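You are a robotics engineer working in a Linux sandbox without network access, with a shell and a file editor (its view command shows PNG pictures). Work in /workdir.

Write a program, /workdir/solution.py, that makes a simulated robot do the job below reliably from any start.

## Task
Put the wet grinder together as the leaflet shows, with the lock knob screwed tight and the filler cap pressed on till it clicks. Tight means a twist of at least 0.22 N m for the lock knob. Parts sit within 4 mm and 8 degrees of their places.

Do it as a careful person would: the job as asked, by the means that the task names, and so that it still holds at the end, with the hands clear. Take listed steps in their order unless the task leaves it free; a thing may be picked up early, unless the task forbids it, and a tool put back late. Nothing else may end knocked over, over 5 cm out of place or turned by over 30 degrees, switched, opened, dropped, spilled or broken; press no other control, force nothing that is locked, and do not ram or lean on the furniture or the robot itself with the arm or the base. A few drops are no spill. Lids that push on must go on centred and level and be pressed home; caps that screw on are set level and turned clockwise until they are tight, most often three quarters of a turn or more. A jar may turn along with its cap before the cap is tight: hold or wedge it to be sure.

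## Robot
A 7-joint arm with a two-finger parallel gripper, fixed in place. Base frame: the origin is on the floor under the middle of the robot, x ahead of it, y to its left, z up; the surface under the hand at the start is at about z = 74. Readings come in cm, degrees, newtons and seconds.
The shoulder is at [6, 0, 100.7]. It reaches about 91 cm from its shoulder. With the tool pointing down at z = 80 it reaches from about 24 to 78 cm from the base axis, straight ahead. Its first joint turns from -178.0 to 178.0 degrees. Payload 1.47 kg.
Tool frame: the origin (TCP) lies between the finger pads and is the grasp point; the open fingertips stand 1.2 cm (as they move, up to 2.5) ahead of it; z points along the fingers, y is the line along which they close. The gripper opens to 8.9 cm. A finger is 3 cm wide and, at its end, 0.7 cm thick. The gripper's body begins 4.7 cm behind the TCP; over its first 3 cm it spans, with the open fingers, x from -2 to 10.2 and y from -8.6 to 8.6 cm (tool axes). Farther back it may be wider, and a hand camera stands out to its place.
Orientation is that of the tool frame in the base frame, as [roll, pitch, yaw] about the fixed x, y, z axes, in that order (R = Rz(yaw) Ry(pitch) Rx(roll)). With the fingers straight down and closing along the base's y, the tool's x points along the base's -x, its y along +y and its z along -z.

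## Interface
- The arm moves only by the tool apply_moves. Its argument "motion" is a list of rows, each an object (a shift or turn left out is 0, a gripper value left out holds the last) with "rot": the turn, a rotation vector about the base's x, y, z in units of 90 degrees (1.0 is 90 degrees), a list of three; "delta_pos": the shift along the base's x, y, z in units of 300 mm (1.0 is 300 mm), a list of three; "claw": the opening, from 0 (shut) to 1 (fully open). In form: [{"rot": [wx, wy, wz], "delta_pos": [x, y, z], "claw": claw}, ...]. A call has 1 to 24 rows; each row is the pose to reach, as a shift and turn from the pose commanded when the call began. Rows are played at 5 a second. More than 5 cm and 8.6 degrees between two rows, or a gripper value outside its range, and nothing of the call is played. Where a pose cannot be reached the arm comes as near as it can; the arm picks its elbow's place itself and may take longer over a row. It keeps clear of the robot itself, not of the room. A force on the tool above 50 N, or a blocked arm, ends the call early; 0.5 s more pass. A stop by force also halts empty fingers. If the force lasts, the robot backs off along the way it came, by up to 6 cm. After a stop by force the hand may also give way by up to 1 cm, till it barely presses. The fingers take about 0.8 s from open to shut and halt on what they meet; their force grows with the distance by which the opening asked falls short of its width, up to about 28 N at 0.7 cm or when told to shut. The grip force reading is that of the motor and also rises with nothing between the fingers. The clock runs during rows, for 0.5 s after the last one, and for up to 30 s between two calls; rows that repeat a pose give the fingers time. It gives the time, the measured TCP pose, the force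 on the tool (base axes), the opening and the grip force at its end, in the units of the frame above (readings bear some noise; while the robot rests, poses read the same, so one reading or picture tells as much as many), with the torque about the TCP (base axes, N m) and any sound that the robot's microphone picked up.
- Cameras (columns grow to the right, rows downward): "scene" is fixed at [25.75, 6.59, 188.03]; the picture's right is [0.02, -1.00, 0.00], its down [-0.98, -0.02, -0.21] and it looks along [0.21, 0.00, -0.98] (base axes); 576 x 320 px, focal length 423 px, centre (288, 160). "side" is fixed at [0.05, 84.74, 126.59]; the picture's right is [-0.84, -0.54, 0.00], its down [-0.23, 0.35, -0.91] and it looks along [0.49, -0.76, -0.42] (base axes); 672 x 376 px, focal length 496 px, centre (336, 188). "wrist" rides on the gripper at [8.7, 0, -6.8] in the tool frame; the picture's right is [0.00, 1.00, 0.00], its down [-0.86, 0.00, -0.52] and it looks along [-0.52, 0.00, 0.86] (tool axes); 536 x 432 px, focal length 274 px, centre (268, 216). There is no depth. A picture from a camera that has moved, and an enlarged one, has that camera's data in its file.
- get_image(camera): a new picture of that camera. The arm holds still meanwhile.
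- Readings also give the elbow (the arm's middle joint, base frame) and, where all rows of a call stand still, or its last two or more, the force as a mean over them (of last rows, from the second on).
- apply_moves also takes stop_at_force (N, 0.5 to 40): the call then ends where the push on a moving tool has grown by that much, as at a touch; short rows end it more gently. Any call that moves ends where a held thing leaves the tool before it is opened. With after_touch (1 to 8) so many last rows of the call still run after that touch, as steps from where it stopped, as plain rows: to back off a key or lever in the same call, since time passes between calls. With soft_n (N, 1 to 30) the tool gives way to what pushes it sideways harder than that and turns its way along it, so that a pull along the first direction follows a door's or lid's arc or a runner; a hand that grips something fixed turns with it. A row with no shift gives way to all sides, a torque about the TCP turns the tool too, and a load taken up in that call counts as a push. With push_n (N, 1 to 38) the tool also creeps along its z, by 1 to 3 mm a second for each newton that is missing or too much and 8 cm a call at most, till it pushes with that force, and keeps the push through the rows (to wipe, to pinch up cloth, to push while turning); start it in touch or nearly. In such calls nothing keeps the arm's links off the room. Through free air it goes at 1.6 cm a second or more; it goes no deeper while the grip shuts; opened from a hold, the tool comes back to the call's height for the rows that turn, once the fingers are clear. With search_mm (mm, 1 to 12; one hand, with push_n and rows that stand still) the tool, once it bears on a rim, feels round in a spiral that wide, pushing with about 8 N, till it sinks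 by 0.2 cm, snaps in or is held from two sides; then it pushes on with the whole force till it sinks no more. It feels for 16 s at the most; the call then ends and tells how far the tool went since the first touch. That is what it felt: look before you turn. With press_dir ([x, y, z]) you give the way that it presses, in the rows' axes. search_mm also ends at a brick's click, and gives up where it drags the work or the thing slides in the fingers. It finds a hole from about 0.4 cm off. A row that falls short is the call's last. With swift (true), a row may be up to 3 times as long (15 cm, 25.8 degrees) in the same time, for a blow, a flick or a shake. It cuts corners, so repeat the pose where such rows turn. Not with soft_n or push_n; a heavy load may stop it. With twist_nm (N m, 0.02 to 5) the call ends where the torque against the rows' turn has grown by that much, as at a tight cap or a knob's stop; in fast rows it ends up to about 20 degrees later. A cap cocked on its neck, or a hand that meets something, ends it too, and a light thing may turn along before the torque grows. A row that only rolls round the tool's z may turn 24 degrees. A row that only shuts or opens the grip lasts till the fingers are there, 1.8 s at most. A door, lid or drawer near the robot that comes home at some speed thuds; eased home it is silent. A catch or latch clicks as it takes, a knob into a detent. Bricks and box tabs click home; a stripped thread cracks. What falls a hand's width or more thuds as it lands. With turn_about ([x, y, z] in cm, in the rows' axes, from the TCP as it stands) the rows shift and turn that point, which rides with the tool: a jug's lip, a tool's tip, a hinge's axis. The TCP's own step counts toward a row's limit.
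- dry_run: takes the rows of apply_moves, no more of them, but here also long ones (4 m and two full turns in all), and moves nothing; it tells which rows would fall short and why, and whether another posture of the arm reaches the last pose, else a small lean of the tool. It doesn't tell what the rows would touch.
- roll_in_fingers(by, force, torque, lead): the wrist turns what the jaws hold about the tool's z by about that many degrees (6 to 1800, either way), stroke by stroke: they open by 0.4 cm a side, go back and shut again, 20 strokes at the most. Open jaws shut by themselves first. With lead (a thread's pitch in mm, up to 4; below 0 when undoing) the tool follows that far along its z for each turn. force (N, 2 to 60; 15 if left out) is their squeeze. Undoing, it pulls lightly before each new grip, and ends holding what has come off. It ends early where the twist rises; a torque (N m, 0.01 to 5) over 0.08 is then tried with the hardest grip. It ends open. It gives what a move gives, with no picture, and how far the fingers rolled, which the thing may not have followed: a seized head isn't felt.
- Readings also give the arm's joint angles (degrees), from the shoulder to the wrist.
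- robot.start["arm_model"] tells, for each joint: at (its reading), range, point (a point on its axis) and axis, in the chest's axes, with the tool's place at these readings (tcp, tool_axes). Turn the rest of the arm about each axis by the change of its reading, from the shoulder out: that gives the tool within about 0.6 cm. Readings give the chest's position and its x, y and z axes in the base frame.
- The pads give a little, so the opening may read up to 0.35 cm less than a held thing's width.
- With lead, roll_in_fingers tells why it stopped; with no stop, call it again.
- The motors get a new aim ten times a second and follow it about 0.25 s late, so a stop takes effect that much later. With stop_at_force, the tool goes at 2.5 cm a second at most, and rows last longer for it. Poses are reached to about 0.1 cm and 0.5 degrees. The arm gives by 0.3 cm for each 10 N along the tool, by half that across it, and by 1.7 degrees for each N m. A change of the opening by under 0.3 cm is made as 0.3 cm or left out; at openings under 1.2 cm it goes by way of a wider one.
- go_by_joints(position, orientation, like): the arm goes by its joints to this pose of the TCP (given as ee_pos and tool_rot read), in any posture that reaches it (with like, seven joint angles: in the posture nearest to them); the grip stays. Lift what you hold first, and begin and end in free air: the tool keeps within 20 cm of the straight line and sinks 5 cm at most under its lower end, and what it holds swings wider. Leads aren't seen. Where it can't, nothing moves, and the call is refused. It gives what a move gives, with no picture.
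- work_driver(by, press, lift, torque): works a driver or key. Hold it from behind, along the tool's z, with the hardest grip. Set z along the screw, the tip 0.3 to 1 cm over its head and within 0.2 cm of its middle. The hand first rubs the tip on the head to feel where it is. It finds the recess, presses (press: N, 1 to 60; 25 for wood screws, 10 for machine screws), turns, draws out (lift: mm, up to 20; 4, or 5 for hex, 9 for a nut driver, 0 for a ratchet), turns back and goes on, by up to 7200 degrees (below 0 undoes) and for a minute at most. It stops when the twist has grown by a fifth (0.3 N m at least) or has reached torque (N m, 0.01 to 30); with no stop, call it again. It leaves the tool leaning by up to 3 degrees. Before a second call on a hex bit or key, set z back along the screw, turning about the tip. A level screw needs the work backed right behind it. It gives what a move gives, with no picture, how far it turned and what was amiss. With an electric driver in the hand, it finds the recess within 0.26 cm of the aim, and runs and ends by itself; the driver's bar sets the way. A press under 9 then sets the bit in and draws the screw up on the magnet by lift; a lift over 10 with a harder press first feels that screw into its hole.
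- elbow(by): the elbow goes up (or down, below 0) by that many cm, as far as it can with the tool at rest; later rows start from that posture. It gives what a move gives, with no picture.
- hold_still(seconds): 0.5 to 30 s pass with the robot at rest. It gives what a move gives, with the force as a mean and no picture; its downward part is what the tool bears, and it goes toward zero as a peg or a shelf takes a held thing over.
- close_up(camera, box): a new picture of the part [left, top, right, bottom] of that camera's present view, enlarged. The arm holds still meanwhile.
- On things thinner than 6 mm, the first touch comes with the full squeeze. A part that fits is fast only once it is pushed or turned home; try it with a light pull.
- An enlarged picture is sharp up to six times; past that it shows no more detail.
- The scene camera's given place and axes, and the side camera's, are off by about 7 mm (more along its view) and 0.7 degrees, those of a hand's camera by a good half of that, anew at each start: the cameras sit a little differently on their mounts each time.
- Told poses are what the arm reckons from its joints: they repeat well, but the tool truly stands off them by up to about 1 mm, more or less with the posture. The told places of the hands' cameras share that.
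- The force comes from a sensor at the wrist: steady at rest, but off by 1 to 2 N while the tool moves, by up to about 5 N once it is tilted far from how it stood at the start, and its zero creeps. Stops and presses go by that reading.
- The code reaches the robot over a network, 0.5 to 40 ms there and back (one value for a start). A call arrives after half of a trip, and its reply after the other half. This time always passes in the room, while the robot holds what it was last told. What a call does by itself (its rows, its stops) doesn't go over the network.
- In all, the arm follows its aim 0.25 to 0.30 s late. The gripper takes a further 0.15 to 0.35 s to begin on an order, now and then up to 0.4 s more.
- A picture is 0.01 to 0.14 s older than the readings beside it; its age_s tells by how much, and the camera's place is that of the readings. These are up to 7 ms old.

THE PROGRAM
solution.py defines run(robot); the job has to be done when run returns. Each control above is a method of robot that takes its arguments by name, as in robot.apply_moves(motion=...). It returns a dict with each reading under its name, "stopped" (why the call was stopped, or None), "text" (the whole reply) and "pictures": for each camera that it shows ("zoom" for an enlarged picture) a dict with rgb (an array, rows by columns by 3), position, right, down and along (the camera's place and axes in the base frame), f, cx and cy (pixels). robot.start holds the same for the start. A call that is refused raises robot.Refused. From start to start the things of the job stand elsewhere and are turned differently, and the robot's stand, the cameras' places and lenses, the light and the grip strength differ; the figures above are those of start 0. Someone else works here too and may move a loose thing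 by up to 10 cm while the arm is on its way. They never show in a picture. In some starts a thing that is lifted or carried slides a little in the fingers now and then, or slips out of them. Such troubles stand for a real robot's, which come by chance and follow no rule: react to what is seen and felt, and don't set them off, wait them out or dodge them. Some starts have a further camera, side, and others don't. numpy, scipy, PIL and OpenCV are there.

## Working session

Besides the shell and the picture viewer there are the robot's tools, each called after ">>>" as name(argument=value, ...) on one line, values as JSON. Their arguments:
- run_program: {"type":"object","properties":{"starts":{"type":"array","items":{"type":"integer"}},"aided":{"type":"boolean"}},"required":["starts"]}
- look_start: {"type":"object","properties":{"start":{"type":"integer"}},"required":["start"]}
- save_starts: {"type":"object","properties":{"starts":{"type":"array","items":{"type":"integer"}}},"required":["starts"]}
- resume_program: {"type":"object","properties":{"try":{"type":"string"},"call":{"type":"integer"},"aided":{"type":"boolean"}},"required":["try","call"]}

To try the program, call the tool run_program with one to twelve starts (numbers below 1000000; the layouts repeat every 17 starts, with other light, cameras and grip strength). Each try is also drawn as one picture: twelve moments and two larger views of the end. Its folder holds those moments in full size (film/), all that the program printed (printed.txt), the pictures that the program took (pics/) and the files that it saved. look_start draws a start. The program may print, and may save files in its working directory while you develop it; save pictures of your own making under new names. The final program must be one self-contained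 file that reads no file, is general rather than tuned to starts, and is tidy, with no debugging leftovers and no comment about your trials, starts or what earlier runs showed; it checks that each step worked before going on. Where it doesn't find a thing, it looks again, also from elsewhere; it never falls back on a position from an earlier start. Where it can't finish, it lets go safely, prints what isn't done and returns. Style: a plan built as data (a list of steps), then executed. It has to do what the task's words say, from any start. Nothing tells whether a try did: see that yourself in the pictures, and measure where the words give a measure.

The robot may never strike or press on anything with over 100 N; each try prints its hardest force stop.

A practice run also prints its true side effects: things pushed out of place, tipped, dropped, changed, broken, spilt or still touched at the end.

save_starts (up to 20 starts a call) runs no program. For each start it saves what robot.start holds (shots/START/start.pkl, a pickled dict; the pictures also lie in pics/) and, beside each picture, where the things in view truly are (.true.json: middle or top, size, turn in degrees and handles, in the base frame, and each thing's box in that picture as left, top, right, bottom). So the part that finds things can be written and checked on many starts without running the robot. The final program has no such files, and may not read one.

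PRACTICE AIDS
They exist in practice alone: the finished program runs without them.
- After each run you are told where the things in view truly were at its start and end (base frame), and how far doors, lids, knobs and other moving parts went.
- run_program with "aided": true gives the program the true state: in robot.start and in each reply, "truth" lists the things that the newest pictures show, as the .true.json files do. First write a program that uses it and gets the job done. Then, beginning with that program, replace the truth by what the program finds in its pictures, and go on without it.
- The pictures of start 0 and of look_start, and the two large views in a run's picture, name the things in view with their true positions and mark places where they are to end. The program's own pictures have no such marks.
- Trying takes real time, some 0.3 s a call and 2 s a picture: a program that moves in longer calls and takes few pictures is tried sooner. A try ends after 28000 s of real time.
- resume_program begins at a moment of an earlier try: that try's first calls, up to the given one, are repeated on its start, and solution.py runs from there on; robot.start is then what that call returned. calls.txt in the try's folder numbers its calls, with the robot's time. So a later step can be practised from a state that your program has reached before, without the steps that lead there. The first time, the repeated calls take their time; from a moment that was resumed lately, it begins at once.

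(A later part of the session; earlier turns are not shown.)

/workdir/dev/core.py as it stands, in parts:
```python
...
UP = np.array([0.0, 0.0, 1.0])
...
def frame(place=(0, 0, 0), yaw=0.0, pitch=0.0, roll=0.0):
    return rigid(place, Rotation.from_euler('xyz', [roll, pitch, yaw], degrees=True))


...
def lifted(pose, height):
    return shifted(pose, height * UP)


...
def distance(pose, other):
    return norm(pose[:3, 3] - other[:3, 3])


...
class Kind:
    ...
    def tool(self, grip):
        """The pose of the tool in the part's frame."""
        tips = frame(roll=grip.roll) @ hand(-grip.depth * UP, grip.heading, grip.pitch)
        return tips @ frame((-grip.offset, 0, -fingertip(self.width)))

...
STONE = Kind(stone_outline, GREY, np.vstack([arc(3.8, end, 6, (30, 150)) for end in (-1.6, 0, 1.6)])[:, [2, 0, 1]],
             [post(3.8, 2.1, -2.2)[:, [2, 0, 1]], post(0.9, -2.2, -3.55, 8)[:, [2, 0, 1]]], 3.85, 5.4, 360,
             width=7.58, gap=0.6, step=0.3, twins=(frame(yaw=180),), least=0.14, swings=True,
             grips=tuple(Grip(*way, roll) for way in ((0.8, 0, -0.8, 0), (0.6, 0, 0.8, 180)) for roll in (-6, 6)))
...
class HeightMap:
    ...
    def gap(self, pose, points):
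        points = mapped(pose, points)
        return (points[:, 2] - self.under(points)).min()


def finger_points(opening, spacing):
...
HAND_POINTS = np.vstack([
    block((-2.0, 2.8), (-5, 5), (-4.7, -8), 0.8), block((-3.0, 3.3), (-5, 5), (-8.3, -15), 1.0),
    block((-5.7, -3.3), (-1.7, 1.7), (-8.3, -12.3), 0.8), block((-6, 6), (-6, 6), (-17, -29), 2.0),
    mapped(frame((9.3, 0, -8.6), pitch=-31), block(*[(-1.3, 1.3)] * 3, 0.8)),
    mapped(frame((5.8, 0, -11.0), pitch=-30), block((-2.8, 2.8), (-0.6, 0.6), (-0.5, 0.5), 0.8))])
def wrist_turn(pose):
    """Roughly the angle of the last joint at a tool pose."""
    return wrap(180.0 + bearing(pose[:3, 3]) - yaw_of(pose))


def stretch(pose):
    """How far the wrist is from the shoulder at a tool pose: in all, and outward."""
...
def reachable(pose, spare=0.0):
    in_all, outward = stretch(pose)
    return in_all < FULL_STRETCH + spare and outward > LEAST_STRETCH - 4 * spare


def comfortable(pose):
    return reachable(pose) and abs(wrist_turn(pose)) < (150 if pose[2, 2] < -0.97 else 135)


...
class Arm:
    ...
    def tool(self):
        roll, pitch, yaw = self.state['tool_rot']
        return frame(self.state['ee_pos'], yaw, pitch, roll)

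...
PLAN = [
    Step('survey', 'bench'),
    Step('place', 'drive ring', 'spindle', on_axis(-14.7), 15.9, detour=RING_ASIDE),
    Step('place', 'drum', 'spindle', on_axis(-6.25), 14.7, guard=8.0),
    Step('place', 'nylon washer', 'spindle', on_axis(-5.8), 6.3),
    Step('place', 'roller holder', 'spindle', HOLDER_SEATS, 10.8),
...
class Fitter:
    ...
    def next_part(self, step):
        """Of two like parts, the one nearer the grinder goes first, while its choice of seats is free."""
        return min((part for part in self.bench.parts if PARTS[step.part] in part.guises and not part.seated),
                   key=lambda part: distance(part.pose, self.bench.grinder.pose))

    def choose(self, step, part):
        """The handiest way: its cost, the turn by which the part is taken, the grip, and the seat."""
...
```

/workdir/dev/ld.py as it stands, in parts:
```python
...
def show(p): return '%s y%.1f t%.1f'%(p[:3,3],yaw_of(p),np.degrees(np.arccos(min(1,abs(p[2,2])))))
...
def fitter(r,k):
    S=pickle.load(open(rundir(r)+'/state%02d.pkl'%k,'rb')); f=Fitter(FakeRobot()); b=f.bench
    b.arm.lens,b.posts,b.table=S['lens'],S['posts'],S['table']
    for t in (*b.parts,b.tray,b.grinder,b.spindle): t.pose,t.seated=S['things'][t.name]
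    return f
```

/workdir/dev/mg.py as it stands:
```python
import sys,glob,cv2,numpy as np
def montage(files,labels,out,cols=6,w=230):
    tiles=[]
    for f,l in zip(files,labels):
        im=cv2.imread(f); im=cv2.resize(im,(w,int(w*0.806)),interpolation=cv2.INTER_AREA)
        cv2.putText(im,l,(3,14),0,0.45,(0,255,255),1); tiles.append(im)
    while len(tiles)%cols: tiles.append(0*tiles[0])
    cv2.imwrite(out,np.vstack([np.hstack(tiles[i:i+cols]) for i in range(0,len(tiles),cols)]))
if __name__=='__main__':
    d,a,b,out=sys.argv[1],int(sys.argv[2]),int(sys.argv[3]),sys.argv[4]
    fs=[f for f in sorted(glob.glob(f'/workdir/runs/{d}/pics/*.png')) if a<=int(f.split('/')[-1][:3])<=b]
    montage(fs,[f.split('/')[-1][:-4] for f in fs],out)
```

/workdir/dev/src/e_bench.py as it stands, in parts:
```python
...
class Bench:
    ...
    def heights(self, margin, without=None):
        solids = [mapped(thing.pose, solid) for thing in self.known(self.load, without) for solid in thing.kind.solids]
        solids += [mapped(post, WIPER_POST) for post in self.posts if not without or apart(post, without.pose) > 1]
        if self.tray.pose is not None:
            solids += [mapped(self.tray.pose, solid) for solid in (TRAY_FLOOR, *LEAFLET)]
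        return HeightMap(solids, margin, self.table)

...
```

>>> run_program(starts=[200,201,202,203,204,205,206,207,208,209,210,211])

```text
start 200: the program ran to its end; ended at 919 s after 542 calls; force stops 0; side effects: none; picture: runs/103_start200/film.png
truly, at the start (base frame, cm): wet grinder middle [60.4, 2.2, 85.6], turned -87.0 degrees; drive ring middle [68.5, -19.1, 75.0], turned -92.0 degrees; grinder drum middle [49.9, 28.8, 79.4], turned -83.0 degrees; nylon washer middle [68.1, -30.6, 75.4], turned -92.0 degrees; roller holder middle [59.5, -20.2, 77.3], turned -92.0 degrees; roller stone middle [44.5, -18.5, 78.2], turned -92.0 degrees; batter wiper middle [51.5, -19.1, 77.7], turned 178.0 degrees; roller stone middle [44.1, -27.8, 78.2], turned -92.0 degrees; batter wiper middle [51.2, -27.1, 77.7], turned 178.0 degrees; pressure plate middle [59.6, -29.5, 75.2], turned -92.0 degrees; steel spring middle [67.8, -25.4, 75.3], turned -92.0 degrees; drum lid middle [74.6, 28.2, 77.9], turned -92.0 degrees; lock knob middle [76.0, -19.9, 75.5], turned -92.0 degrees; filler cap middle [75.3, -29.4, 75.1], turned -92.0 degrees; teal tray middle [59.3, -24.2, 76.7], turned -92.0 degrees
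truly, at the end (base frame, cm): wet grinder middle [60.4, 2.2, 85.6], turned -87.0 degrees; grinder drum middle [55.5, 2.0, 88.1], turned -115.0 degrees; roller holder middle [55.5, 2.0, 89.4], turned -87.0 degrees; roller stone middle [55.1, 7.1, 88.3], turned 95.0 degrees; batter wiper middle [61.4, 2.3, 88.1], turned -87.0 degrees; roller stone middle [55.9, -3.1, 88.3], turned -84.0 degrees; batter wiper middle [49.5, 1.7, 88.1], turned 93.0 degrees; pressure plate middle [55.4, 1.9, 93.2], turned -70.0 degrees; drum lid middle [55.5, 2.0, 96.6], turned -114.0 degrees; filler cap middle [55.5, 2.0, 100.1], turned -138.0 degrees
place lock knob: it is not where it was

start 201: the program ran to its end; ended at 872 s after 501 calls; force stops 0; side effects: none; picture: runs/103_start201/film.png
truly, at the start (base frame, cm): wet grinder middle [29.4, 45.5, 85.6], turned -43.0 degrees; drive ring middle [51.2, 37.9, 75.0], turned -44.0 degrees; grinder drum middle [6.1, 57.0, 79.4], turned -41.0 degrees; nylon washer middle [59.5, 30.0, 75.4], turned -44.0 degrees; roller holder middle [46.1, 30.4, 77.3], turned -44.0 degrees; roller stone middle [34.9, 20.3, 78.2], turned -44.0 degrees; batter wiper middle [40.0, 25.2, 77.7], turned -134.0 degrees; roller stone middle [41.6, 13.9, 78.2], turned -44.0 degrees; batter wiper middle [45.7, 19.6, 77.7], turned -134.0 degrees; pressure plate middle [53.0, 24.4, 75.2], turned -44.0 degrees; steel spring middle [55.4, 33.2, 75.3], turned -44.0 degrees; drum lid middle [21.4, 78.1, 77.9], turned -45.0 degrees; lock knob middle [56.7, 43.0, 75.5], turned -44.0 degrees; filler cap middle [63.4, 36.2, 75.1], turned -44.0 degrees; teal tray middle [48.9, 27.6, 76.7], turned -44.0 degrees
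truly, at the end (base frame, cm): wet grinder middle [29.4, 45.5, 85.6], turned -43.0 degrees; drive ring middle [26.0, 41.8, 82.1], turned 63.0 degrees; grinder drum middle [26.0, 41.9, 88.1], turned -68.0 degrees; nylon washer middle [26.0, 41.8, 91.3], turned 33.0 degrees; roller holder middle [26.0, 41.9, 89.4], turned -44.0 degrees; roller stone middle [29.8, 38.5, 88.3], turned -41.0 degrees; batter wiper middle [30.2, 46.2, 88.1], turned -44.0 degrees; roller stone middle [22.2, 45.3, 88.3], turned 140.0 degrees; batter wiper middle [21.8, 37.6, 88.1], turned 136.0 degrees; pressure plate middle [25.9, 41.8, 93.2], turned -5.0 degrees; steel spring middle [26.0, 41.8, 94.9], turned -18.0 degrees; drum lid middle [25.9, 41.9, 96.6], turned -57.0 degrees; lock knob middle [26.0, 41.8, 97.0], turned -121.0 degrees; filler cap middle [25.9, 41.9, 100.1], turned 129.0 degrees

start 202: the program ran to its end; ended at 935 s after 545 calls; force stops 0; side effects: none; picture: runs/103_start202/film.png
truly, at the start (base frame, cm): wet grinder middle [50.0, 8.3, 85.6], turned -92.0 degrees; drive ring middle [59.5, -13.8, 75.0], turned -89.0 degrees; grinder drum middle [39.5, 33.7, 79.4], turned -92.0 degrees; nylon washer middle [59.7, -25.3, 75.4], turned -89.0 degrees; roller holder middle [50.5, -15.4, 77.3], turned -89.0 degrees; roller stone middle [35.5, -14.6, 78.2], turned -89.0 degrees; batter wiper middle [42.5, -14.8, 77.7], turned -179.0 degrees; roller stone middle [35.7, -23.9, 78.2], turned -89.0 degrees; batter wiper middle [42.6, -22.8, 77.7], turned -179.0 degrees; pressure plate middle [51.2, -24.6, 75.2], turned -89.0 degrees; steel spring middle [59.1, -20.1, 75.3], turned -89.0 degrees; drum lid middle [65.9, 35.1, 77.9],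 turned -76.0 degrees; lock knob middle [67.0, -14.2, 75.5], turned -89.0 degrees; filler cap middle [66.9, -23.7, 75.1], turned -89.0 degrees; teal tray middle [50.6, -19.4, 76.7], turned -89.0 degrees
truly, at the end (base frame, cm): wet grinder middle [50.0, 8.3, 85.6], turned -92.0 degrees; grinder drum middle [45.1, 8.4, 88.1], turned -134.0 degrees; nylon washer middle [45.1, 8.5, 91.3], turned -64.0 degrees; roller holder middle [45.1, 8.5, 89.4], turned -93.0 degrees; roller stone middle [45.1, 3.3, 88.3], turned -89.0 degrees; batter wiper middle [51.1, 8.2, 88.1], turned -93.0 degrees; roller stone middle [45.2, 13.6, 88.3], turned 91.0 degrees; batter wiper middle [39.1, 8.8, 88.1], turned 87.0 degrees; pressure plate middle [45.1, 8.5, 93.2], turned -61.0 degrees; steel spring middle [45.2, 8.4, 94.9], turned -62.0 degrees; drum lid middle [45.2, 8.5, 96.6], turned -96.0 degrees; lock knob middle [45.1, 8.5, 97.0], turned -158.0 degrees; filler cap middle [45.2, 8.5, 100.1], turned 67.0 degrees
place drive ring: it slipped out of the fingers

start 203: the program ran to its end; ended at 938 s after 553 calls; force stops 0; side effects: none; picture: runs/103_start203/film.png
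truly, at the start (base frame, cm): wet grinder middle [42.3, 36.4, 85.6], turned -48.0 degrees; drive ring middle [61.5, 28.3, 75.0], turned -45.0 degrees; grinder drum middle [17.4, 45.6, 79.4], turned -44.0 degrees; nylon washer middle [69.7, 20.2, 75.4], turned -45.0 degrees; roller holder middle [56.2, 20.9, 77.3], turned -45.0 degrees; roller stone middle [44.8, 11.0, 78.2], turned -45.0 degrees; batter wiper middle [50.0, 15.8, 77.7], turned -135.0 degrees; roller stone middle [51.4, 4.5, 78.2], turned -45.0 degrees; batter wiper middle [55.7, 10.1, 77.7], turned -135.0 degrees; pressure plate middle [63.1, 14.7, 75.2], turned -45.0 degrees; steel spring middle [65.6, 23.5, 75.3], turned -45.0 degrees; drum lid middle [33.1, 69.0, 77.9], turned -23.0 degrees; lock knob middle [67.2, 33.2, 75.5], turned -45.0 degrees; filler cap middle [73.7, 26.3, 75.1], turned -45.0 degrees; teal tray middle [59.0, 18.0, 76.7], turned -45.0 degrees
truly, at the end (base frame, cm): wet grinder middle [42.3, 36.4, 85.6], turned -48.0 degrees; grinder drum middle [38.7, 33.0, 88.1], turned -61.0 degrees; nylon washer middle [38.6, 33.1, 91.3], turned -50.0 degrees; roller holder middle [38.7, 33.1, 89.4], turned -50.0 degrees; roller stone middle [42.0, 29.3, 88.3], turned -46.0 degrees; batter wiper middle [43.3, 36.9, 88.1], turned -50.0 degrees; roller stone middle [35.2, 36.9, 88.3], turned 134.0 degrees; batter wiper middle [34.0, 29.2, 88.1], turned 130.0 degrees; pressure plate middle [38.6, 33.1, 93.2], turned -13.0 degrees; steel spring middle [38.6, 33.1, 94.9], turned -24.0 degrees; drum lid middle [38.7, 33.2, 96.6], turned -41.0 degrees; lock knob middle [38.6, 33.1, 97.0], turned -109.0 degrees; filler cap middle [38.7, 33.2, 100.1], turned -38.0 degrees
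place lid: it slipped out of the fingers

start 204: the program ran to its end; ended at 921 s after 542 calls; force stops 0; side effects: none; picture: runs/103_start204/film.png
truly, at the start (base frame, cm): wet grinder middle [49.3, 10.5, 85.6], turned -87.0 degrees; drive ring middle [60.3, -9.6, 75.0], turned -91.0 degrees; grinder drum middle [39.8, 37.6, 79.4], turned -88.0 degrees; nylon washer middle [60.2, -21.1, 75.4], turned -91.0 degrees; roller holder middle [51.3, -10.9, 77.3], turned -91.0 degrees; roller stone middle [36.3, -9.6, 78.2], turned -91.0 degrees; batter wiper middle [43.3, -10.1, 77.7], turned 179.0 degrees; roller stone middle [36.2, -18.9, 78.2], turned -91.0 degrees; batter wiper middle [43.2, -18.1, 77.7], turned 179.0 degrees; pressure plate middle [51.7, -20.1, 75.2], turned -91.0 degrees; steel spring middle [59.7, -15.9, 75.3], turned -91.0 degrees; drum lid middle [63.5, 37.2, 77.9], turned -94.0 degrees; lock knob middle [67.8, -10.2, 75.5], turned -91.0 degrees; filler cap middle [67.4, -19.7, 75.1], turned -91.0 degrees; teal tray middle [51.3, -14.9, 76.7], turned -91.0 degrees
truly, at the end (base frame, cm): wet grinder middle [49.3, 10.5, 85.6], turned -87.0 degrees; grinder drum middle [44.4, 10.2, 88.1], turned -129.0 degrees; roller holder middle [44.4, 10.2, 89.4], turned -88.0 degrees; roller stone middle [44.8, 5.2, 88.3], turned -84.0 degrees; batter wiper middle [50.4, 10.5, 88.1], turned -88.0 degrees; roller stone middle [44.0, 15.4, 88.3], turned 96.0 degrees; batter wiper middle [38.4, 9.9, 88.1], turned 92.0 degrees; pressure plate middle [44.4, 10.3, 93.2], turned -56.0 degrees; steel spring middle [44.3, 10.2, 94.9], turned -57.0 degrees; drum lid middle [44.4, 10.2, 96.6], turned -108.0 degrees;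 lock knob middle [44.3, 10.2, 97.0], turned -146.0 degrees; filler cap middle [44.4, 10.2, 100.2], turned 73.0 degrees

start 205: the program ran to its end; ended at 921 s after 529 calls; force stops 0; side effects: none; picture: runs/103_start205/film.png
truly, at the start (base frame, cm): wet grinder middle [45.0, 17.9, 85.6], turned -85.0 degrees; drive ring middle [55.1, -4.4, 75.0], turned -88.0 degrees; grinder drum middle [34.5, 42.5, 79.4], turned -90.0 degrees; nylon washer middle [55.5, -15.9, 75.4], turned -88.0 degrees; roller holder middle [46.2, -6.2, 77.3], turned -88.0 degrees; roller stone middle [31.1, -5.5, 78.2], turned -88.0 degrees; batter wiper middle [38.1, -5.7, 77.7], turned -178.0 degrees; roller stone middle [31.4, -14.8, 78.2], turned -88.0 degrees; batter wiper middle [38.4, -13.7, 77.7], turned -178.0 degrees; pressure plate middle [47.0, -15.4, 75.2], turned -88.0 degrees; steel spring middle [54.8, -10.7, 75.3], turned -88.0 degrees; drum lid middle [59.9, 45.4, 77.9], turned -85.0 degrees; lock knob middle [62.6, -4.6, 75.5], turned -88.0 degrees; filler cap middle [62.6, -14.1, 75.1], turned -88.0 degrees; teal tray middle [46.3, -10.2, 76.7], turned -88.0 degrees
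truly, at the end (base frame, cm): wet grinder middle [45.0, 17.9, 85.6], turned -85.0 degrees; drive ring middle [40.1, 17.6, 82.1], turned 6.0 degrees; grinder drum middle [40.1, 17.5, 88.1], turned -116.0 degrees; roller holder middle [40.1, 17.5, 89.4], turned -87.0 degrees; roller stone middle [40.6, 12.5, 88.3], turned -83.0 degrees; batter wiper middle [46.1, 17.9, 88.1], turned -87.0 degrees; roller stone middle [39.7, 22.7, 88.3], turned 97.0 degrees; batter wiper middle [34.1, 17.2, 88.1], turned 93.0 degrees; pressure plate middle [40.1, 17.5, 93.2], turned -45.0 degrees; drum lid middle [40.2, 17.6, 96.6], turned -99.0 degrees; lock knob middle [40.1, 17.5, 97.0], turned -157.0 degrees; filler cap middle [40.2, 17.6, 100.1], turned 89.0 degrees
place pressure plate: it slipped out of the fingers
place pressure plate: it is not where it was

start 206: the program ran to its end; ended at 455 s after 271 calls; force stops 0; side effects: none; picture: runs/103_start206/film.png
truly, at the start (base frame, cm): wet grinder middle [36.6, -33.9, 85.6], turned -137.0 degrees; drive ring middle [31.8, -58.0, 75.0], turned -135.0 degrees; grinder drum middle [50.9, -12.0, 79.4], turned -135.0 degrees; nylon washer middle [23.7, -66.1, 75.4], turned -135.0 degrees; roller holder middle [24.4, -52.7, 77.3], turned -135.0 degrees; roller stone middle [14.6, -41.3, 78.2], turned -135.0 degrees; batter wiper middle [19.3, -46.5, 77.7], turned 135.0 degrees; roller stone middle [8.0, -47.9, 78.2], turned -135.0 degrees; batter wiper middle [13.6, -52.1, 77.7], turned 135.0 degrees; pressure plate middle [18.2, -59.5, 75.2], turned -135.0 degrees; steel spring middle [27.0, -62.1, 75.3], turned -135.0 degrees; drum lid middle [71.0, -28.5, 77.9], turned -138.0 degrees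; lock knob middle [36.8, -63.6, 75.5], turned -135.0 degrees; filler cap middle [29.8, -70.1, 75.1], turned -135.0 degrees; teal tray middle [21.6, -55.5, 76.7], turned -135.0 degrees
truly, at the end (base frame, cm): wet grinder middle [36.6, -33.9, 85.6], turned -137.0 degrees; drive ring middle [33.3, -30.3, 82.1], turned -109.0 degrees; grinder drum middle [33.3, -30.3, 88.1], turned -155.0 degrees; nylon washer middle [33.2, -30.2, 91.3], turned -130.0 degrees; roller holder middle [33.2, -30.3, 89.4], turned -134.0 degrees; roller stone middle [36.7, -26.7, 88.3], turned 46.0 degrees; batter wiper middle [19.3, -46.5, 77.7], turned 135.0 degrees; roller stone middle [8.0, -47.9, 78.2], turned -135.0 degrees; batter wiper middle [13.6, -52.1, 77.7], turned 135.0 degrees; pressure plate middle [18.2, -59.5, 75.2], turned -135.0 degrees; steel spring middle [27.0, -62.1, 75.3], turned -135.0 degrees; drum lid middle [71.0, -28.5, 77.9], turned -138.0 degrees; lock knob middle [36.8, -63.6, 75.5], turned -135.0 degrees; filler cap middle [29.8, -70.1, 75.1], turned -135.0 degrees
place second stone: there is no room to grip it
place second stone: there is no room to grip it
place second stone: there is no room to grip it
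place second stone: there is no room to grip it
place second stone: there is no room to grip it
place second stone: there is no room to grip it
place second stone: there is no room to grip it
place second stone: there is no room to grip it
Giving up: could not place the second stone.  Not done: place second stone, place first wiper, place second wiper, place pressure plate, place spring, place lock knob, tighten lock knob, place lid, place filler cap, press filler cap

start 207: the program ran to its end; ended at 864 s after 498 calls; force stops 0; side effects: none; picture: runs/103_start207/film.png
truly, at the start (base frame, cm): wet grinder middle [25.7, 48.7, 85.6], turned -46.0 degrees; drive ring middle [47.4, 42.4, 75.0], turned -45.0 degrees; grinder drum middle [2.5, 61.4, 79.4], turned -41.0 degrees; nylon washer middle [55.5, 34.3, 75.4], turned -45.0 degrees; roller holder middle [42.1, 35.0, 77.3], turned -45.0 degrees; roller stone middle [30.7, 25.2, 78.2], turned -45.0 degrees; batter wiper middle [35.9, 29.9, 77.7], turned -135.0 degrees; roller stone middle [37.2, 18.6, 78.2], turned -45.0 degrees; batter wiper middle [41.5, 24.2, 77.7], turned -135.0 degrees; pressure plate middle [48.9, 28.8, 75.2], turned -45.0 degrees; steel spring middle [51.5, 37.6, 75.3], turned -45.0 degrees; drum lid middle [18.7, 80.3, 77.9], turned -42.0 degrees; lock knob middle [53.0, 47.4, 75.5], turned -45.0 degrees; filler cap middle [59.5, 40.4, 75.1], turned -45.0 degrees; teal tray middle [44.9, 32.2, 76.7], turned -45.0 degrees
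truly, at the end (base frame, cm): wet grinder middle [25.7, 48.7, 85.6], turned -46.0 degrees; grinder drum middle [22.2, 45.3, 88.1], turned -77.0 degrees; roller holder middle [22.2, 45.3, 89.4], turned -47.0 degrees; roller stone middle [25.8, 41.7, 88.3], turned -44.0 degrees; batter wiper middle [26.5, 49.4, 88.1], turned -47.0 degrees; roller stone middle [18.6, 48.9, 88.3], turned 136.0 degrees; batter wiper middle [17.8, 41.2, 88.1], turned 133.0 degrees; pressure plate middle [22.2, 45.3, 93.2], turned -17.0 degrees; steel spring middle [22.1, 45.3, 94.9], turned -23.0 degrees; drum lid middle [22.1, 45.3, 96.6], turned -52.0 degrees; lock knob middle [22.1, 45.3, 97.0], turned 133.0 degrees; filler cap middle [22.1, 45.4, 100.1], turned 131.0 degrees

start 208: the program ran to its end; ended at 919 s after 537 calls; force stops 0; side effects: none; picture: runs/103_start208/film.png
truly, at the start (base frame, cm): wet grinder middle [39.0, 39.6, 85.6], turned -48.0 degrees; drive ring middle [62.1, 34.4, 75.0], turned -44.0 degrees; grinder drum middle [16.6, 53.5, 79.4], turned -46.0 degrees; nylon washer middle [70.4, 26.4, 75.4], turned -44.0 degrees; roller holder middle [56.9, 26.9, 77.3], turned -44.0 degrees; roller stone middle [45.7, 16.9, 78.2], turned -44.0 degrees; batter wiper middle [50.8, 21.6, 77.7], turned -134.0 degrees; roller stone middle [52.4, 10.4, 78.2], turned -44.0 degrees; batter wiper middle [56.6, 16.1, 77.7], turned -134.0 degrees; pressure plate middle [63.9, 20.8, 75.2], turned -44.0 degrees; steel spring middle [66.3, 29.6, 75.3], turned -44.0 degrees; drum lid middle [35.9, 72.4, 77.9], turned -49.0 degrees; lock knob middle [67.7, 39.4, 75.5], turned -44.0 degrees; filler cap middle [74.3, 32.6, 75.1], turned -44.0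 degrees
truly, at the end (base frame, cm): wet grinder middle [39.0, 39.6, 85.6], turned -48.0 degrees; drive ring middle [35.2, 36.4, 82.1], turned 93.0 degrees; grinder drum middle [35.3, 36.4, 88.1], turned -71.0 degrees; nylon washer middle [35.3, 36.4, 91.3], turned -34.0 degrees; roller holder middle [35.3, 36.4, 89.4], turned -48.0 degrees; roller stone middle [38.8, 32.7, 88.3], turned -45.0 degrees; batter wiper middle [39.8, 40.4, 88.1], turned -48.0 degrees; roller stone middle [31.8, 40.1, 88.3], turned 134.0 degrees; batter wiper middle [30.8, 32.4, 88.1], turned 132.0 degrees; pressure plate middle [35.3, 36.3, 93.2], turned -17.0 degrees; steel spring middle [35.3, 36.3, 94.9], turned -18.0 degrees; drum lid middle [35.3, 36.4, 96.6], turned -61.0 degrees; lock knob middle [35.3, 36.3, 97.0], turned -169.0 degrees; filler cap middle [35.4, 36.4, 100.1], turned -14.0 degrees

start 209: the program ran to its end; ended at 883 s after 518 calls; force stops 0; side effects: none; picture: runs/103_start209/film.png
truly, at the start (base frame, cm): wet grinder middle [36.3, 34.4, 85.6], turned -45.0 degrees; drive ring middle [62.5, 28.1, 75.0], turned -45.0 degrees; grinder drum middle [15.6, 47.4, 79.4], turned -45.0 degrees; nylon washer middle [70.6, 20.0, 75.4], turned -45.0 degrees; roller holder middle [57.1, 20.7, 77.3], turned -45.0 degrees; roller stone middle [45.7, 11.0, 78.2], turned -45.0 degrees; batter wiper middle [50.9, 15.7, 77.7], turned -135.0 degrees; roller stone middle [52.2, 4.4, 78.2], turned -45.0 degrees; batter wiper middle [56.5, 10.0, 77.7], turned -135.0 degrees; pressure plate middle [64.0, 14.6, 75.2], turned -45.0 degrees; steel spring middle [66.5, 23.3, 75.3], turned -45.0 degrees; drum lid middle [31.1, 67.8, 77.9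], turned -56.0 degrees; lock knob middle [68.2, 33.1, 75.5], turned -45.0 degrees; filler cap middle [74.6, 26.1, 75.1], turned -45.0 degrees; teal tray middle [59.9, 17.9, 76.7], turned -45.0 degrees
truly, at the end (base frame, cm): wet grinder middle [36.3, 34.4, 85.6], turned -45.0 degrees; drive ring middle [32.8, 30.9, 82.1], turned -49.0 degrees; grinder drum middle [32.9, 30.9, 88.1], turned -73.0 degrees; nylon washer middle [32.9, 30.9, 91.3], turned -9.0 degrees; roller holder middle [32.8, 30.9, 89.4], turned -46.0 degrees; roller stone middle [36.5, 27.4, 88.3], turned -43.0 degrees; batter wiper middle [37.2, 35.1, 88.1], turned -46.0 degrees; roller stone middle [29.2, 34.4, 88.3], turned 138.0 degrees; batter wiper middle [28.6, 26.7, 88.1], turned 134.0 degrees; pressure plate middle [32.8, 31.0, 93.2], turned -11.0 degrees; steel spring middle [32.9, 30.9, 94.9], turned -22.0 degrees; drum lid middle [32.8, 30.9, 96.6], turned -76.0 degrees; lock knob middle [32.8, 30.9, 97.0], turned -107.0 degrees; filler cap middle [32.8, 30.9, 100.1], turned -60.0 degrees

start 210: the program ran to its end; ended at 922 s after 532 calls; force stops 0; side effects: none; picture: runs/103_start210/film.png
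truly, at the start (base frame, cm): wet grinder middle [37.0, 33.5, 85.6], turned -40.0 degrees; drive ring middle [62.4, 27.0, 75.0], turned -45.0 degrees; grinder drum middle [13.5, 49.5, 79.4], turned -49.0 degrees; nylon washer middle [70.6, 19.0, 75.4], turned -45.0 degrees; roller holder middle [57.2, 19.6, 77.3], turned -45.0 degrees; roller stone middle [45.9, 9.7, 78.2], turned -45.0 degrees; batter wiper middle [51.0, 14.4, 77.7], turned -135.0 degrees; roller stone middle [52.5, 3.1, 78.2], turned -45.0 degrees; batter wiper middle [56.7, 8.8, 77.7], turned -135.0 degrees; pressure plate middle [64.1, 13.5, 75.2], turned -45.0 degrees; steel spring middle [66.6, 22.3, 75.3], turned -45.0 degrees; drum lid middle [32.6, 69.3, 77.9], turned -43.0 degrees; lock knob middle [68.0, 32.0, 75.5], turned -45.0 degrees; filler cap middle [74.6, 25.1, 75.1], turned -45.0 degrees; teal tray middle [60.0, 16.8, 76.7], turned -45.0 degrees
truly, at the end (base frame, cm): wet grinder middle [37.0, 33.5, 85.6], turned -40.0 degrees; drive ring middle [33.8, 29.8, 82.1], turned -142.0 degrees; grinder drum middle [33.9, 29.7, 88.1], turned -101.0 degrees; roller holder middle [33.8, 29.7, 89.4], turned -40.0 degrees; roller stone middle [29.8, 32.9, 88.3], turned 143.0 degrees; batter wiper middle [37.7, 34.3, 88.1], turned -40.0 degrees; roller stone middle [37.8, 26.6, 88.3], turned -37.0 degrees; batter wiper middle [30.0, 25.1, 88.1], turned 140.0 degrees; pressure plate middle [33.8, 29.7, 93.2], turned -27.0 degrees; steel spring middle [33.7, 29.7, 94.9], turned -25.0 degrees; drum lid middle [33.8, 29.7, 96.6], turned -63.0 degrees; lock knob middle [33.8, 29.7, 97.0], turned -95.0 degrees; filler cap middle [33.9, 29.8, 100.2], turned -54.0 degrees
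place drive ring: it slipped out of the fingers
place lid: it slipped out of the fingers

start 211: the program ran to its end; ended at 868 s after 502 calls; force stops 0; side effects: none; picture: runs/103_start211/film.png
truly, at the start (base frame, cm): wet grinder middle [52.1, 11.5, 85.6], turned -87.0 degrees; drive ring middle [64.0, -9.8, 75.0], turned -91.0 degrees; grinder drum middle [45.3, 40.8, 79.4], turned -89.0 degrees; nylon washer middle [63.8, -21.3, 75.4], turned -91.0 degrees; roller holder middle [54.9, -11.1, 77.3], turned -91.0 degrees; roller stone middle [40.0, -9.7, 78.2], turned -91.0 degrees; batter wiper middle [47.0, -10.2, 77.7], turned 179.0 degrees; roller stone middle [39.8, -19.0, 78.2], turned -91.0 degrees; batter wiper middle [46.8, -18.2, 77.7], turned 179.0 degrees; pressure plate middle [55.3, -20.3, 75.2], turned -91.0 degrees; steel spring middle [63.4, -16.1, 75.3], turned -91.0 degrees; drum lid middle [70.3, 41.2, 77.9], turned -76.0 degrees; lock knob middle [71.5, -10.4, 75.5], turned -91.0 degrees; filler cap middle [71.0, -19.9, 75.1], turned -91.0 degrees; teal tray middle [54.9, -15.1, 76.7], turned -91.0 degrees
truly, at the end (base frame, cm): wet grinder middle [52.1, 11.5, 85.6], turned -87.0 degrees; drive ring middle [47.2, 11.3, 82.1], turned 25.0 degrees; grinder drum middle [47.2, 11.3, 88.1], turned -130.0 degrees; nylon washer middle [47.1, 11.3, 91.3], turned -91.0 degrees; roller holder middle [47.1, 11.3, 89.4], turned -88.0 degrees; roller stone middle [47.5, 6.2, 88.3], turned -85.0 degrees; batter wiper middle [53.1, 11.4, 88.1], turned -88.0 degrees; roller stone middle [46.8, 16.3, 88.3], turned 95.0 degrees; batter wiper middle [41.1, 11.1, 88.1], turned 92.0 degrees; pressure plate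 middle [47.1, 11.2, 93.2], turned -57.0 degrees; steel spring middle [47.2, 11.3, 94.9], turned -56.0 degrees; drum lid middle [47.2, 11.2, 96.6], turned -91.0 degrees; lock knob middle [47.1, 11.2, 97.0], turned -152.0 degrees; filler cap middle [47.2, 11.2, 100.1], turned 62.0 degrees
```

```bash
cd /workdir/dev; cat > t58.py <<'E'
from ld import *
for r in sys.argv[1:]:
    f=fitter(r,6); b=f.bench; st=PLAN[7]; part=f.next_part(st); kind=STONE
    print(r,show(part.pose),'holder',show(f.things['roller holder'].pose), 'choose',f.choose(st,part)[::2])
    tight=b.heights(0.15,part); fingers=np.vstack([finger_points(kind.width+m,0.35) for m in (0.5,kind.gap)])
    guide=f.things[st.guide].pose
    for g in kind.grips:
        def rep(tool,rise,retreat=0): return 'wt %4.0f roll %5.2f comf %d reach %d st %s f %.2f h %.2f'%(wrist_turn(tool),tool[2,1],comfortable(tool),reachable(lifted(tool@frame(-retreat*UP),rise)),np.round(stretch(tool),1),tight.gap(tool,fingers),tight.gap(tool,HAND_POINTS))
        print(' ',g,'take',rep(part.pose@kind.tool(g),g.depth+3.5))
        for s in st.seats:
            if not any(o.seated and o.kind is kind and distance(o.pose,guide@s)<2 for o in b.parts): print('       seat',rep(guide@s@kind.tool(g),6.2,3))
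E
python t58.py 99:189 101:189 63:104; python mg.py 103_start206 290 350 m1.png; ls ../runs/103_start206/pics | tail -3
```

```text
99:189 [  7.55 -48.27  78.24] y-135.4 t0.0 holder [ 33.26 -30.28  92.39] y136.5 t0.0 choose (np.float64(3.9396065095660924), Grip(depth=0.8, pitch=0, offset=-0.8, heading=0, roll=6))
  Grip(depth=0.8, pitch=0, offset=-0.8, heading=0, roll=-6) take wt -132 roll -0.10 comf 1 reach 1 st [42.4 42.2] f 0.09 h 7.76
       seat wt -101 roll -0.21 comf 1 reach 1 st [41.7 39.2] f -2.29 h 2.79
       seat wt -101 roll  0.00 comf 1 reach 1 st [36.3 33.8] f 0.21 h 2.65
  Grip(depth=0.8, pitch=0, offset=-0.8, heading=0, roll=6) take wt -132 roll  0.10 comf 1 reach 1 st [38.3 38.2] f 2.42 h 7.98
       seat wt -101 roll -0.00 comf 1 reach 1 st [36.3 33.8] f 0.21 h 2.65
       seat wt -101 roll  0.21 comf 1 reach 1 st [30.9 28.8] f -2.29 h 2.79
  Grip(depth=0.6, pitch=0, offset=0.8, heading=180, roll=-6) take wt   48 roll  0.10 comf 1 reach 1 st [42.4 42.2] f 0.29 h 7.96
       seat wt   79 roll  0.21 comf 1 reach 1 st [41.8 39.3] f -2.09 h -0.54
       seat wt   79 roll -0.00 comf 1 reach 1 st [36.4 33.8] f 0.41 h 0.38
  Grip(depth=0.6, pitch=0, offset=0.8, heading=180, roll=6) take wt   48 roll -0.10 comf 1 reach 1 st [38.3 38.2] f 2.61 h 8.18
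       seat wt   79 roll  0.00 comf 1 reach 1 st [36.4 33.8] f 0.41 h 0.38
       seat wt   79 roll -0.21 comf 1 reach 1 st [30.9 28.8] f -2.09 h -0.54
101:189 [  7.59 -48.32  78.25] y-135.2 t0.0 holder [ 33.21 -30.32  92.4 ] y136.6 t0.0 choose (np.float64(3.9427988206330227), Grip(depth=0.8, pitch=0, offset=-0.8, heading=0, roll=6))
  Grip(depth=0.8, pitch=0, offset=-0.8, heading=0, roll=-6) take wt -132 roll -0.10 comf 1 reach 1 st [42.4 42.2] f 0.09 h 6.81
       seat wt -101 roll -0.21 comf 1 reach 1 st [41.7 39.2] f -2.29 h 2.79
       seat wt -101 roll  0.00 comf 1 reach 1 st [36.3 33.8] f 0.21 h 2.38
  Grip(depth=0.8, pitch=0, offset=-0.8, heading=0, roll=6) take wt -132 roll  0.10 comf 1 reach 1 st [38.4 38.3] f 2.42 h 7.98
       seat wt -101 roll -0.00 comf 1 reach 1 st [36.3 33.8] f 0.21 h 2.38
       seat wt -102 roll  0.21 comf 1 reach 1 st [30.9 28.8] f -2.29 h 2.79
  Grip(depth=0.6, pitch=0, offset=0.8, heading=180, roll=-6) take wt   48 roll  0.10 comf 1 reach 1 st [42.4 42.3] f 0.29 h 7.01
       seat wt   79 roll  0.21 comf 1 reach 1 st [41.8 39.3] f -2.09 h -0.54
       seat wt   79 roll -0.00 comf 1 reach 1 st [36.4 33.8] f 0.41 h 0.38
  Grip(depth=0.6, pitch=0, offset=0.8, heading=180, roll=6) take wt   48 roll -0.10 comf 1 reach 1 st [38.4 38.3] f 2.61 h 8.18
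       seat wt   79 roll  0.00 comf 1 reach 1 st [36.4 33.8] f 0.41 h 0.38
       seat wt   78 roll -0.21 comf 1 reach 1 st [30.9 28.8] f -2.09 h -0.54
63:104 [  7.64 -48.26  78.21] y-135.0 t0.0 holder [ 33.26 -30.23  92.36] y136.4 t0.0 choose (np.float64(3.941350628851956), Grip(depth=0.8, pitch=0, offset=-0.8, heading=0, roll=6))
  Grip(depth=0.8, pitch=0, offset=-0.8, heading=0, roll=-6) take wt -132 roll -0.10 comf 1 reach 1 st [42.3 42.2] f 0.09 h 6.81
       seat wt -101 roll -0.21 comf 1 reach 1 st [41.6 39.2] f -2.29 h 2.79
       seat wt -101 roll  0.00 comf 1 reach 1 st [36.2 33.8] f 0.22 h 2.65
  Grip(depth=0.8, pitch=0, offset=-0.8, heading=0, roll=6) take wt -132 roll  0.10 comf 1 reach 1 st [38.3 38.2] f 2.42 h 7.98
       seat wt -101 roll -0.00 comf 1 reach 1 st [36.2 33.8] f 0.22 h 2.65
       seat wt -101 roll  0.21 comf 1 reach 1 st [30.8 28.7] f -2.29 h 2.79
  Grip(depth=0.6, pitch=0, offset=0.8, heading=180, roll=-6) take wt   48 roll  0.10 comf 1 reach 1 st [42.4 42.2] f 0.29 h 7.01
       seat wt   79 roll  0.21 comf 1 reach 1 st [41.7 39.2] f -2.09 h -0.53
       seat wt   79 roll -0.00 comf 1 reach 1 st [36.3 33.8] f 0.42 h 0.38
  Grip(depth=0.6, pitch=0, offset=0.8, heading=180, roll=6) take wt   48 roll -0.10 comf 1 reach 1 st [38.3 38.2] f 2.61 h 8.18
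       seat wt   79 roll  0.00 comf 1 reach 1 st [36.3 33.8] f 0.42 h 0.38
       seat wt   79 roll -0.21 comf 1 reach 1 st [30.8 28.7] f -2.09 h -0.53
305_wrist.png
306_zoom.json
306_zoom.png
```

```bash
cd /workdir/dev; ls; md5sum /workdir/solution.py clean_103.py; wc -l src/*.py
```

```text
P0.pkl
build.py
cal0.py
chk.py
clean_068.py
clean_071.py
clean_076.py
clean_077.py
clean_081.py
clean_095.py
clean_103.py
core.py
core_old.py
dbg.py
ed.py
geo.py
holds.py
lay.py
ld.py
leaf.png
leaf_a.png
leaf_b.png
lg.sh
lib0.py
lib1.py
lib2.py
m1.png
m1.py
m2.png
m2.py
m3.png
m3.py
m4.py
m5.py
m6.py
merit.py
mg.py
mont.py
o1.txt
o2.txt
ov.py
p1.py
p2.py
p3.py
p4.py
p5.py
p6.py
plan17.py
pm.py
resume.py
sheet.py
sheet.txt
sheet_scene.png
sheet_side.png
sheet_wrist.png
sm.py
src
src_038
src_045
src_049
src_050
src_051
src_052
src_053
src_055
src_057
src_058
src_064
src_071
src_076
src_077
src_081
src_095
src_103
t1.py
t10.py
t11.py
t12.py
t13.py
t14.py
t15.py
t16.py
t17.py
t18.py
t19.py
t2.py
t20.py
t21.py
t22.py
t23.py
t24.py
t25.py
t26.py
t27.py
t28.py
t29.py
t3.py
t30.py
t31.pkl
t31.py
t32.py
t33.py
t34.py
t35.py
t36.py
t37.py
t38.py
t39.py
t4.py
t40.py
t41.py
t41_0.pkl
t41_1.pkl
t42.py
t43.py
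t44.py
t45.py
t46.py
t47.py
t48.pkl
t48.py
t5.py
t50.py
t51.py
t52.py
t53.py
t54.py
t55.py
t56.py
t57.py
t58.py
t6.py
t7.py
t8.py
t9.py
tw.sh
vis0.py
x1.py
x_al.py
x_back.py
x_drop.py
x_fresh.py
x_nospring.py
x_proof.py
x_ramp.py
x_res.py
x_resit.py
x_rim.py
x_skip0.py
x_skip1.py
x_slide.py
x_slide2.py
x_stop.py
x_topple.py
x_tr.py
x_w.py
7a19cf290b94abd895a738dfc1781d47  /workdir/solution.py
7a19cf290b94abd895a738dfc1781d47  clean_103.py
  105 src/a_geo.py
  277 src/b_shapes.py
  204 src/c_vision.py
  190 src/d_arm.py
  317 src/e_bench.py
  484 src/f_work.py
   14 src/g_run.py
 1591 total
```

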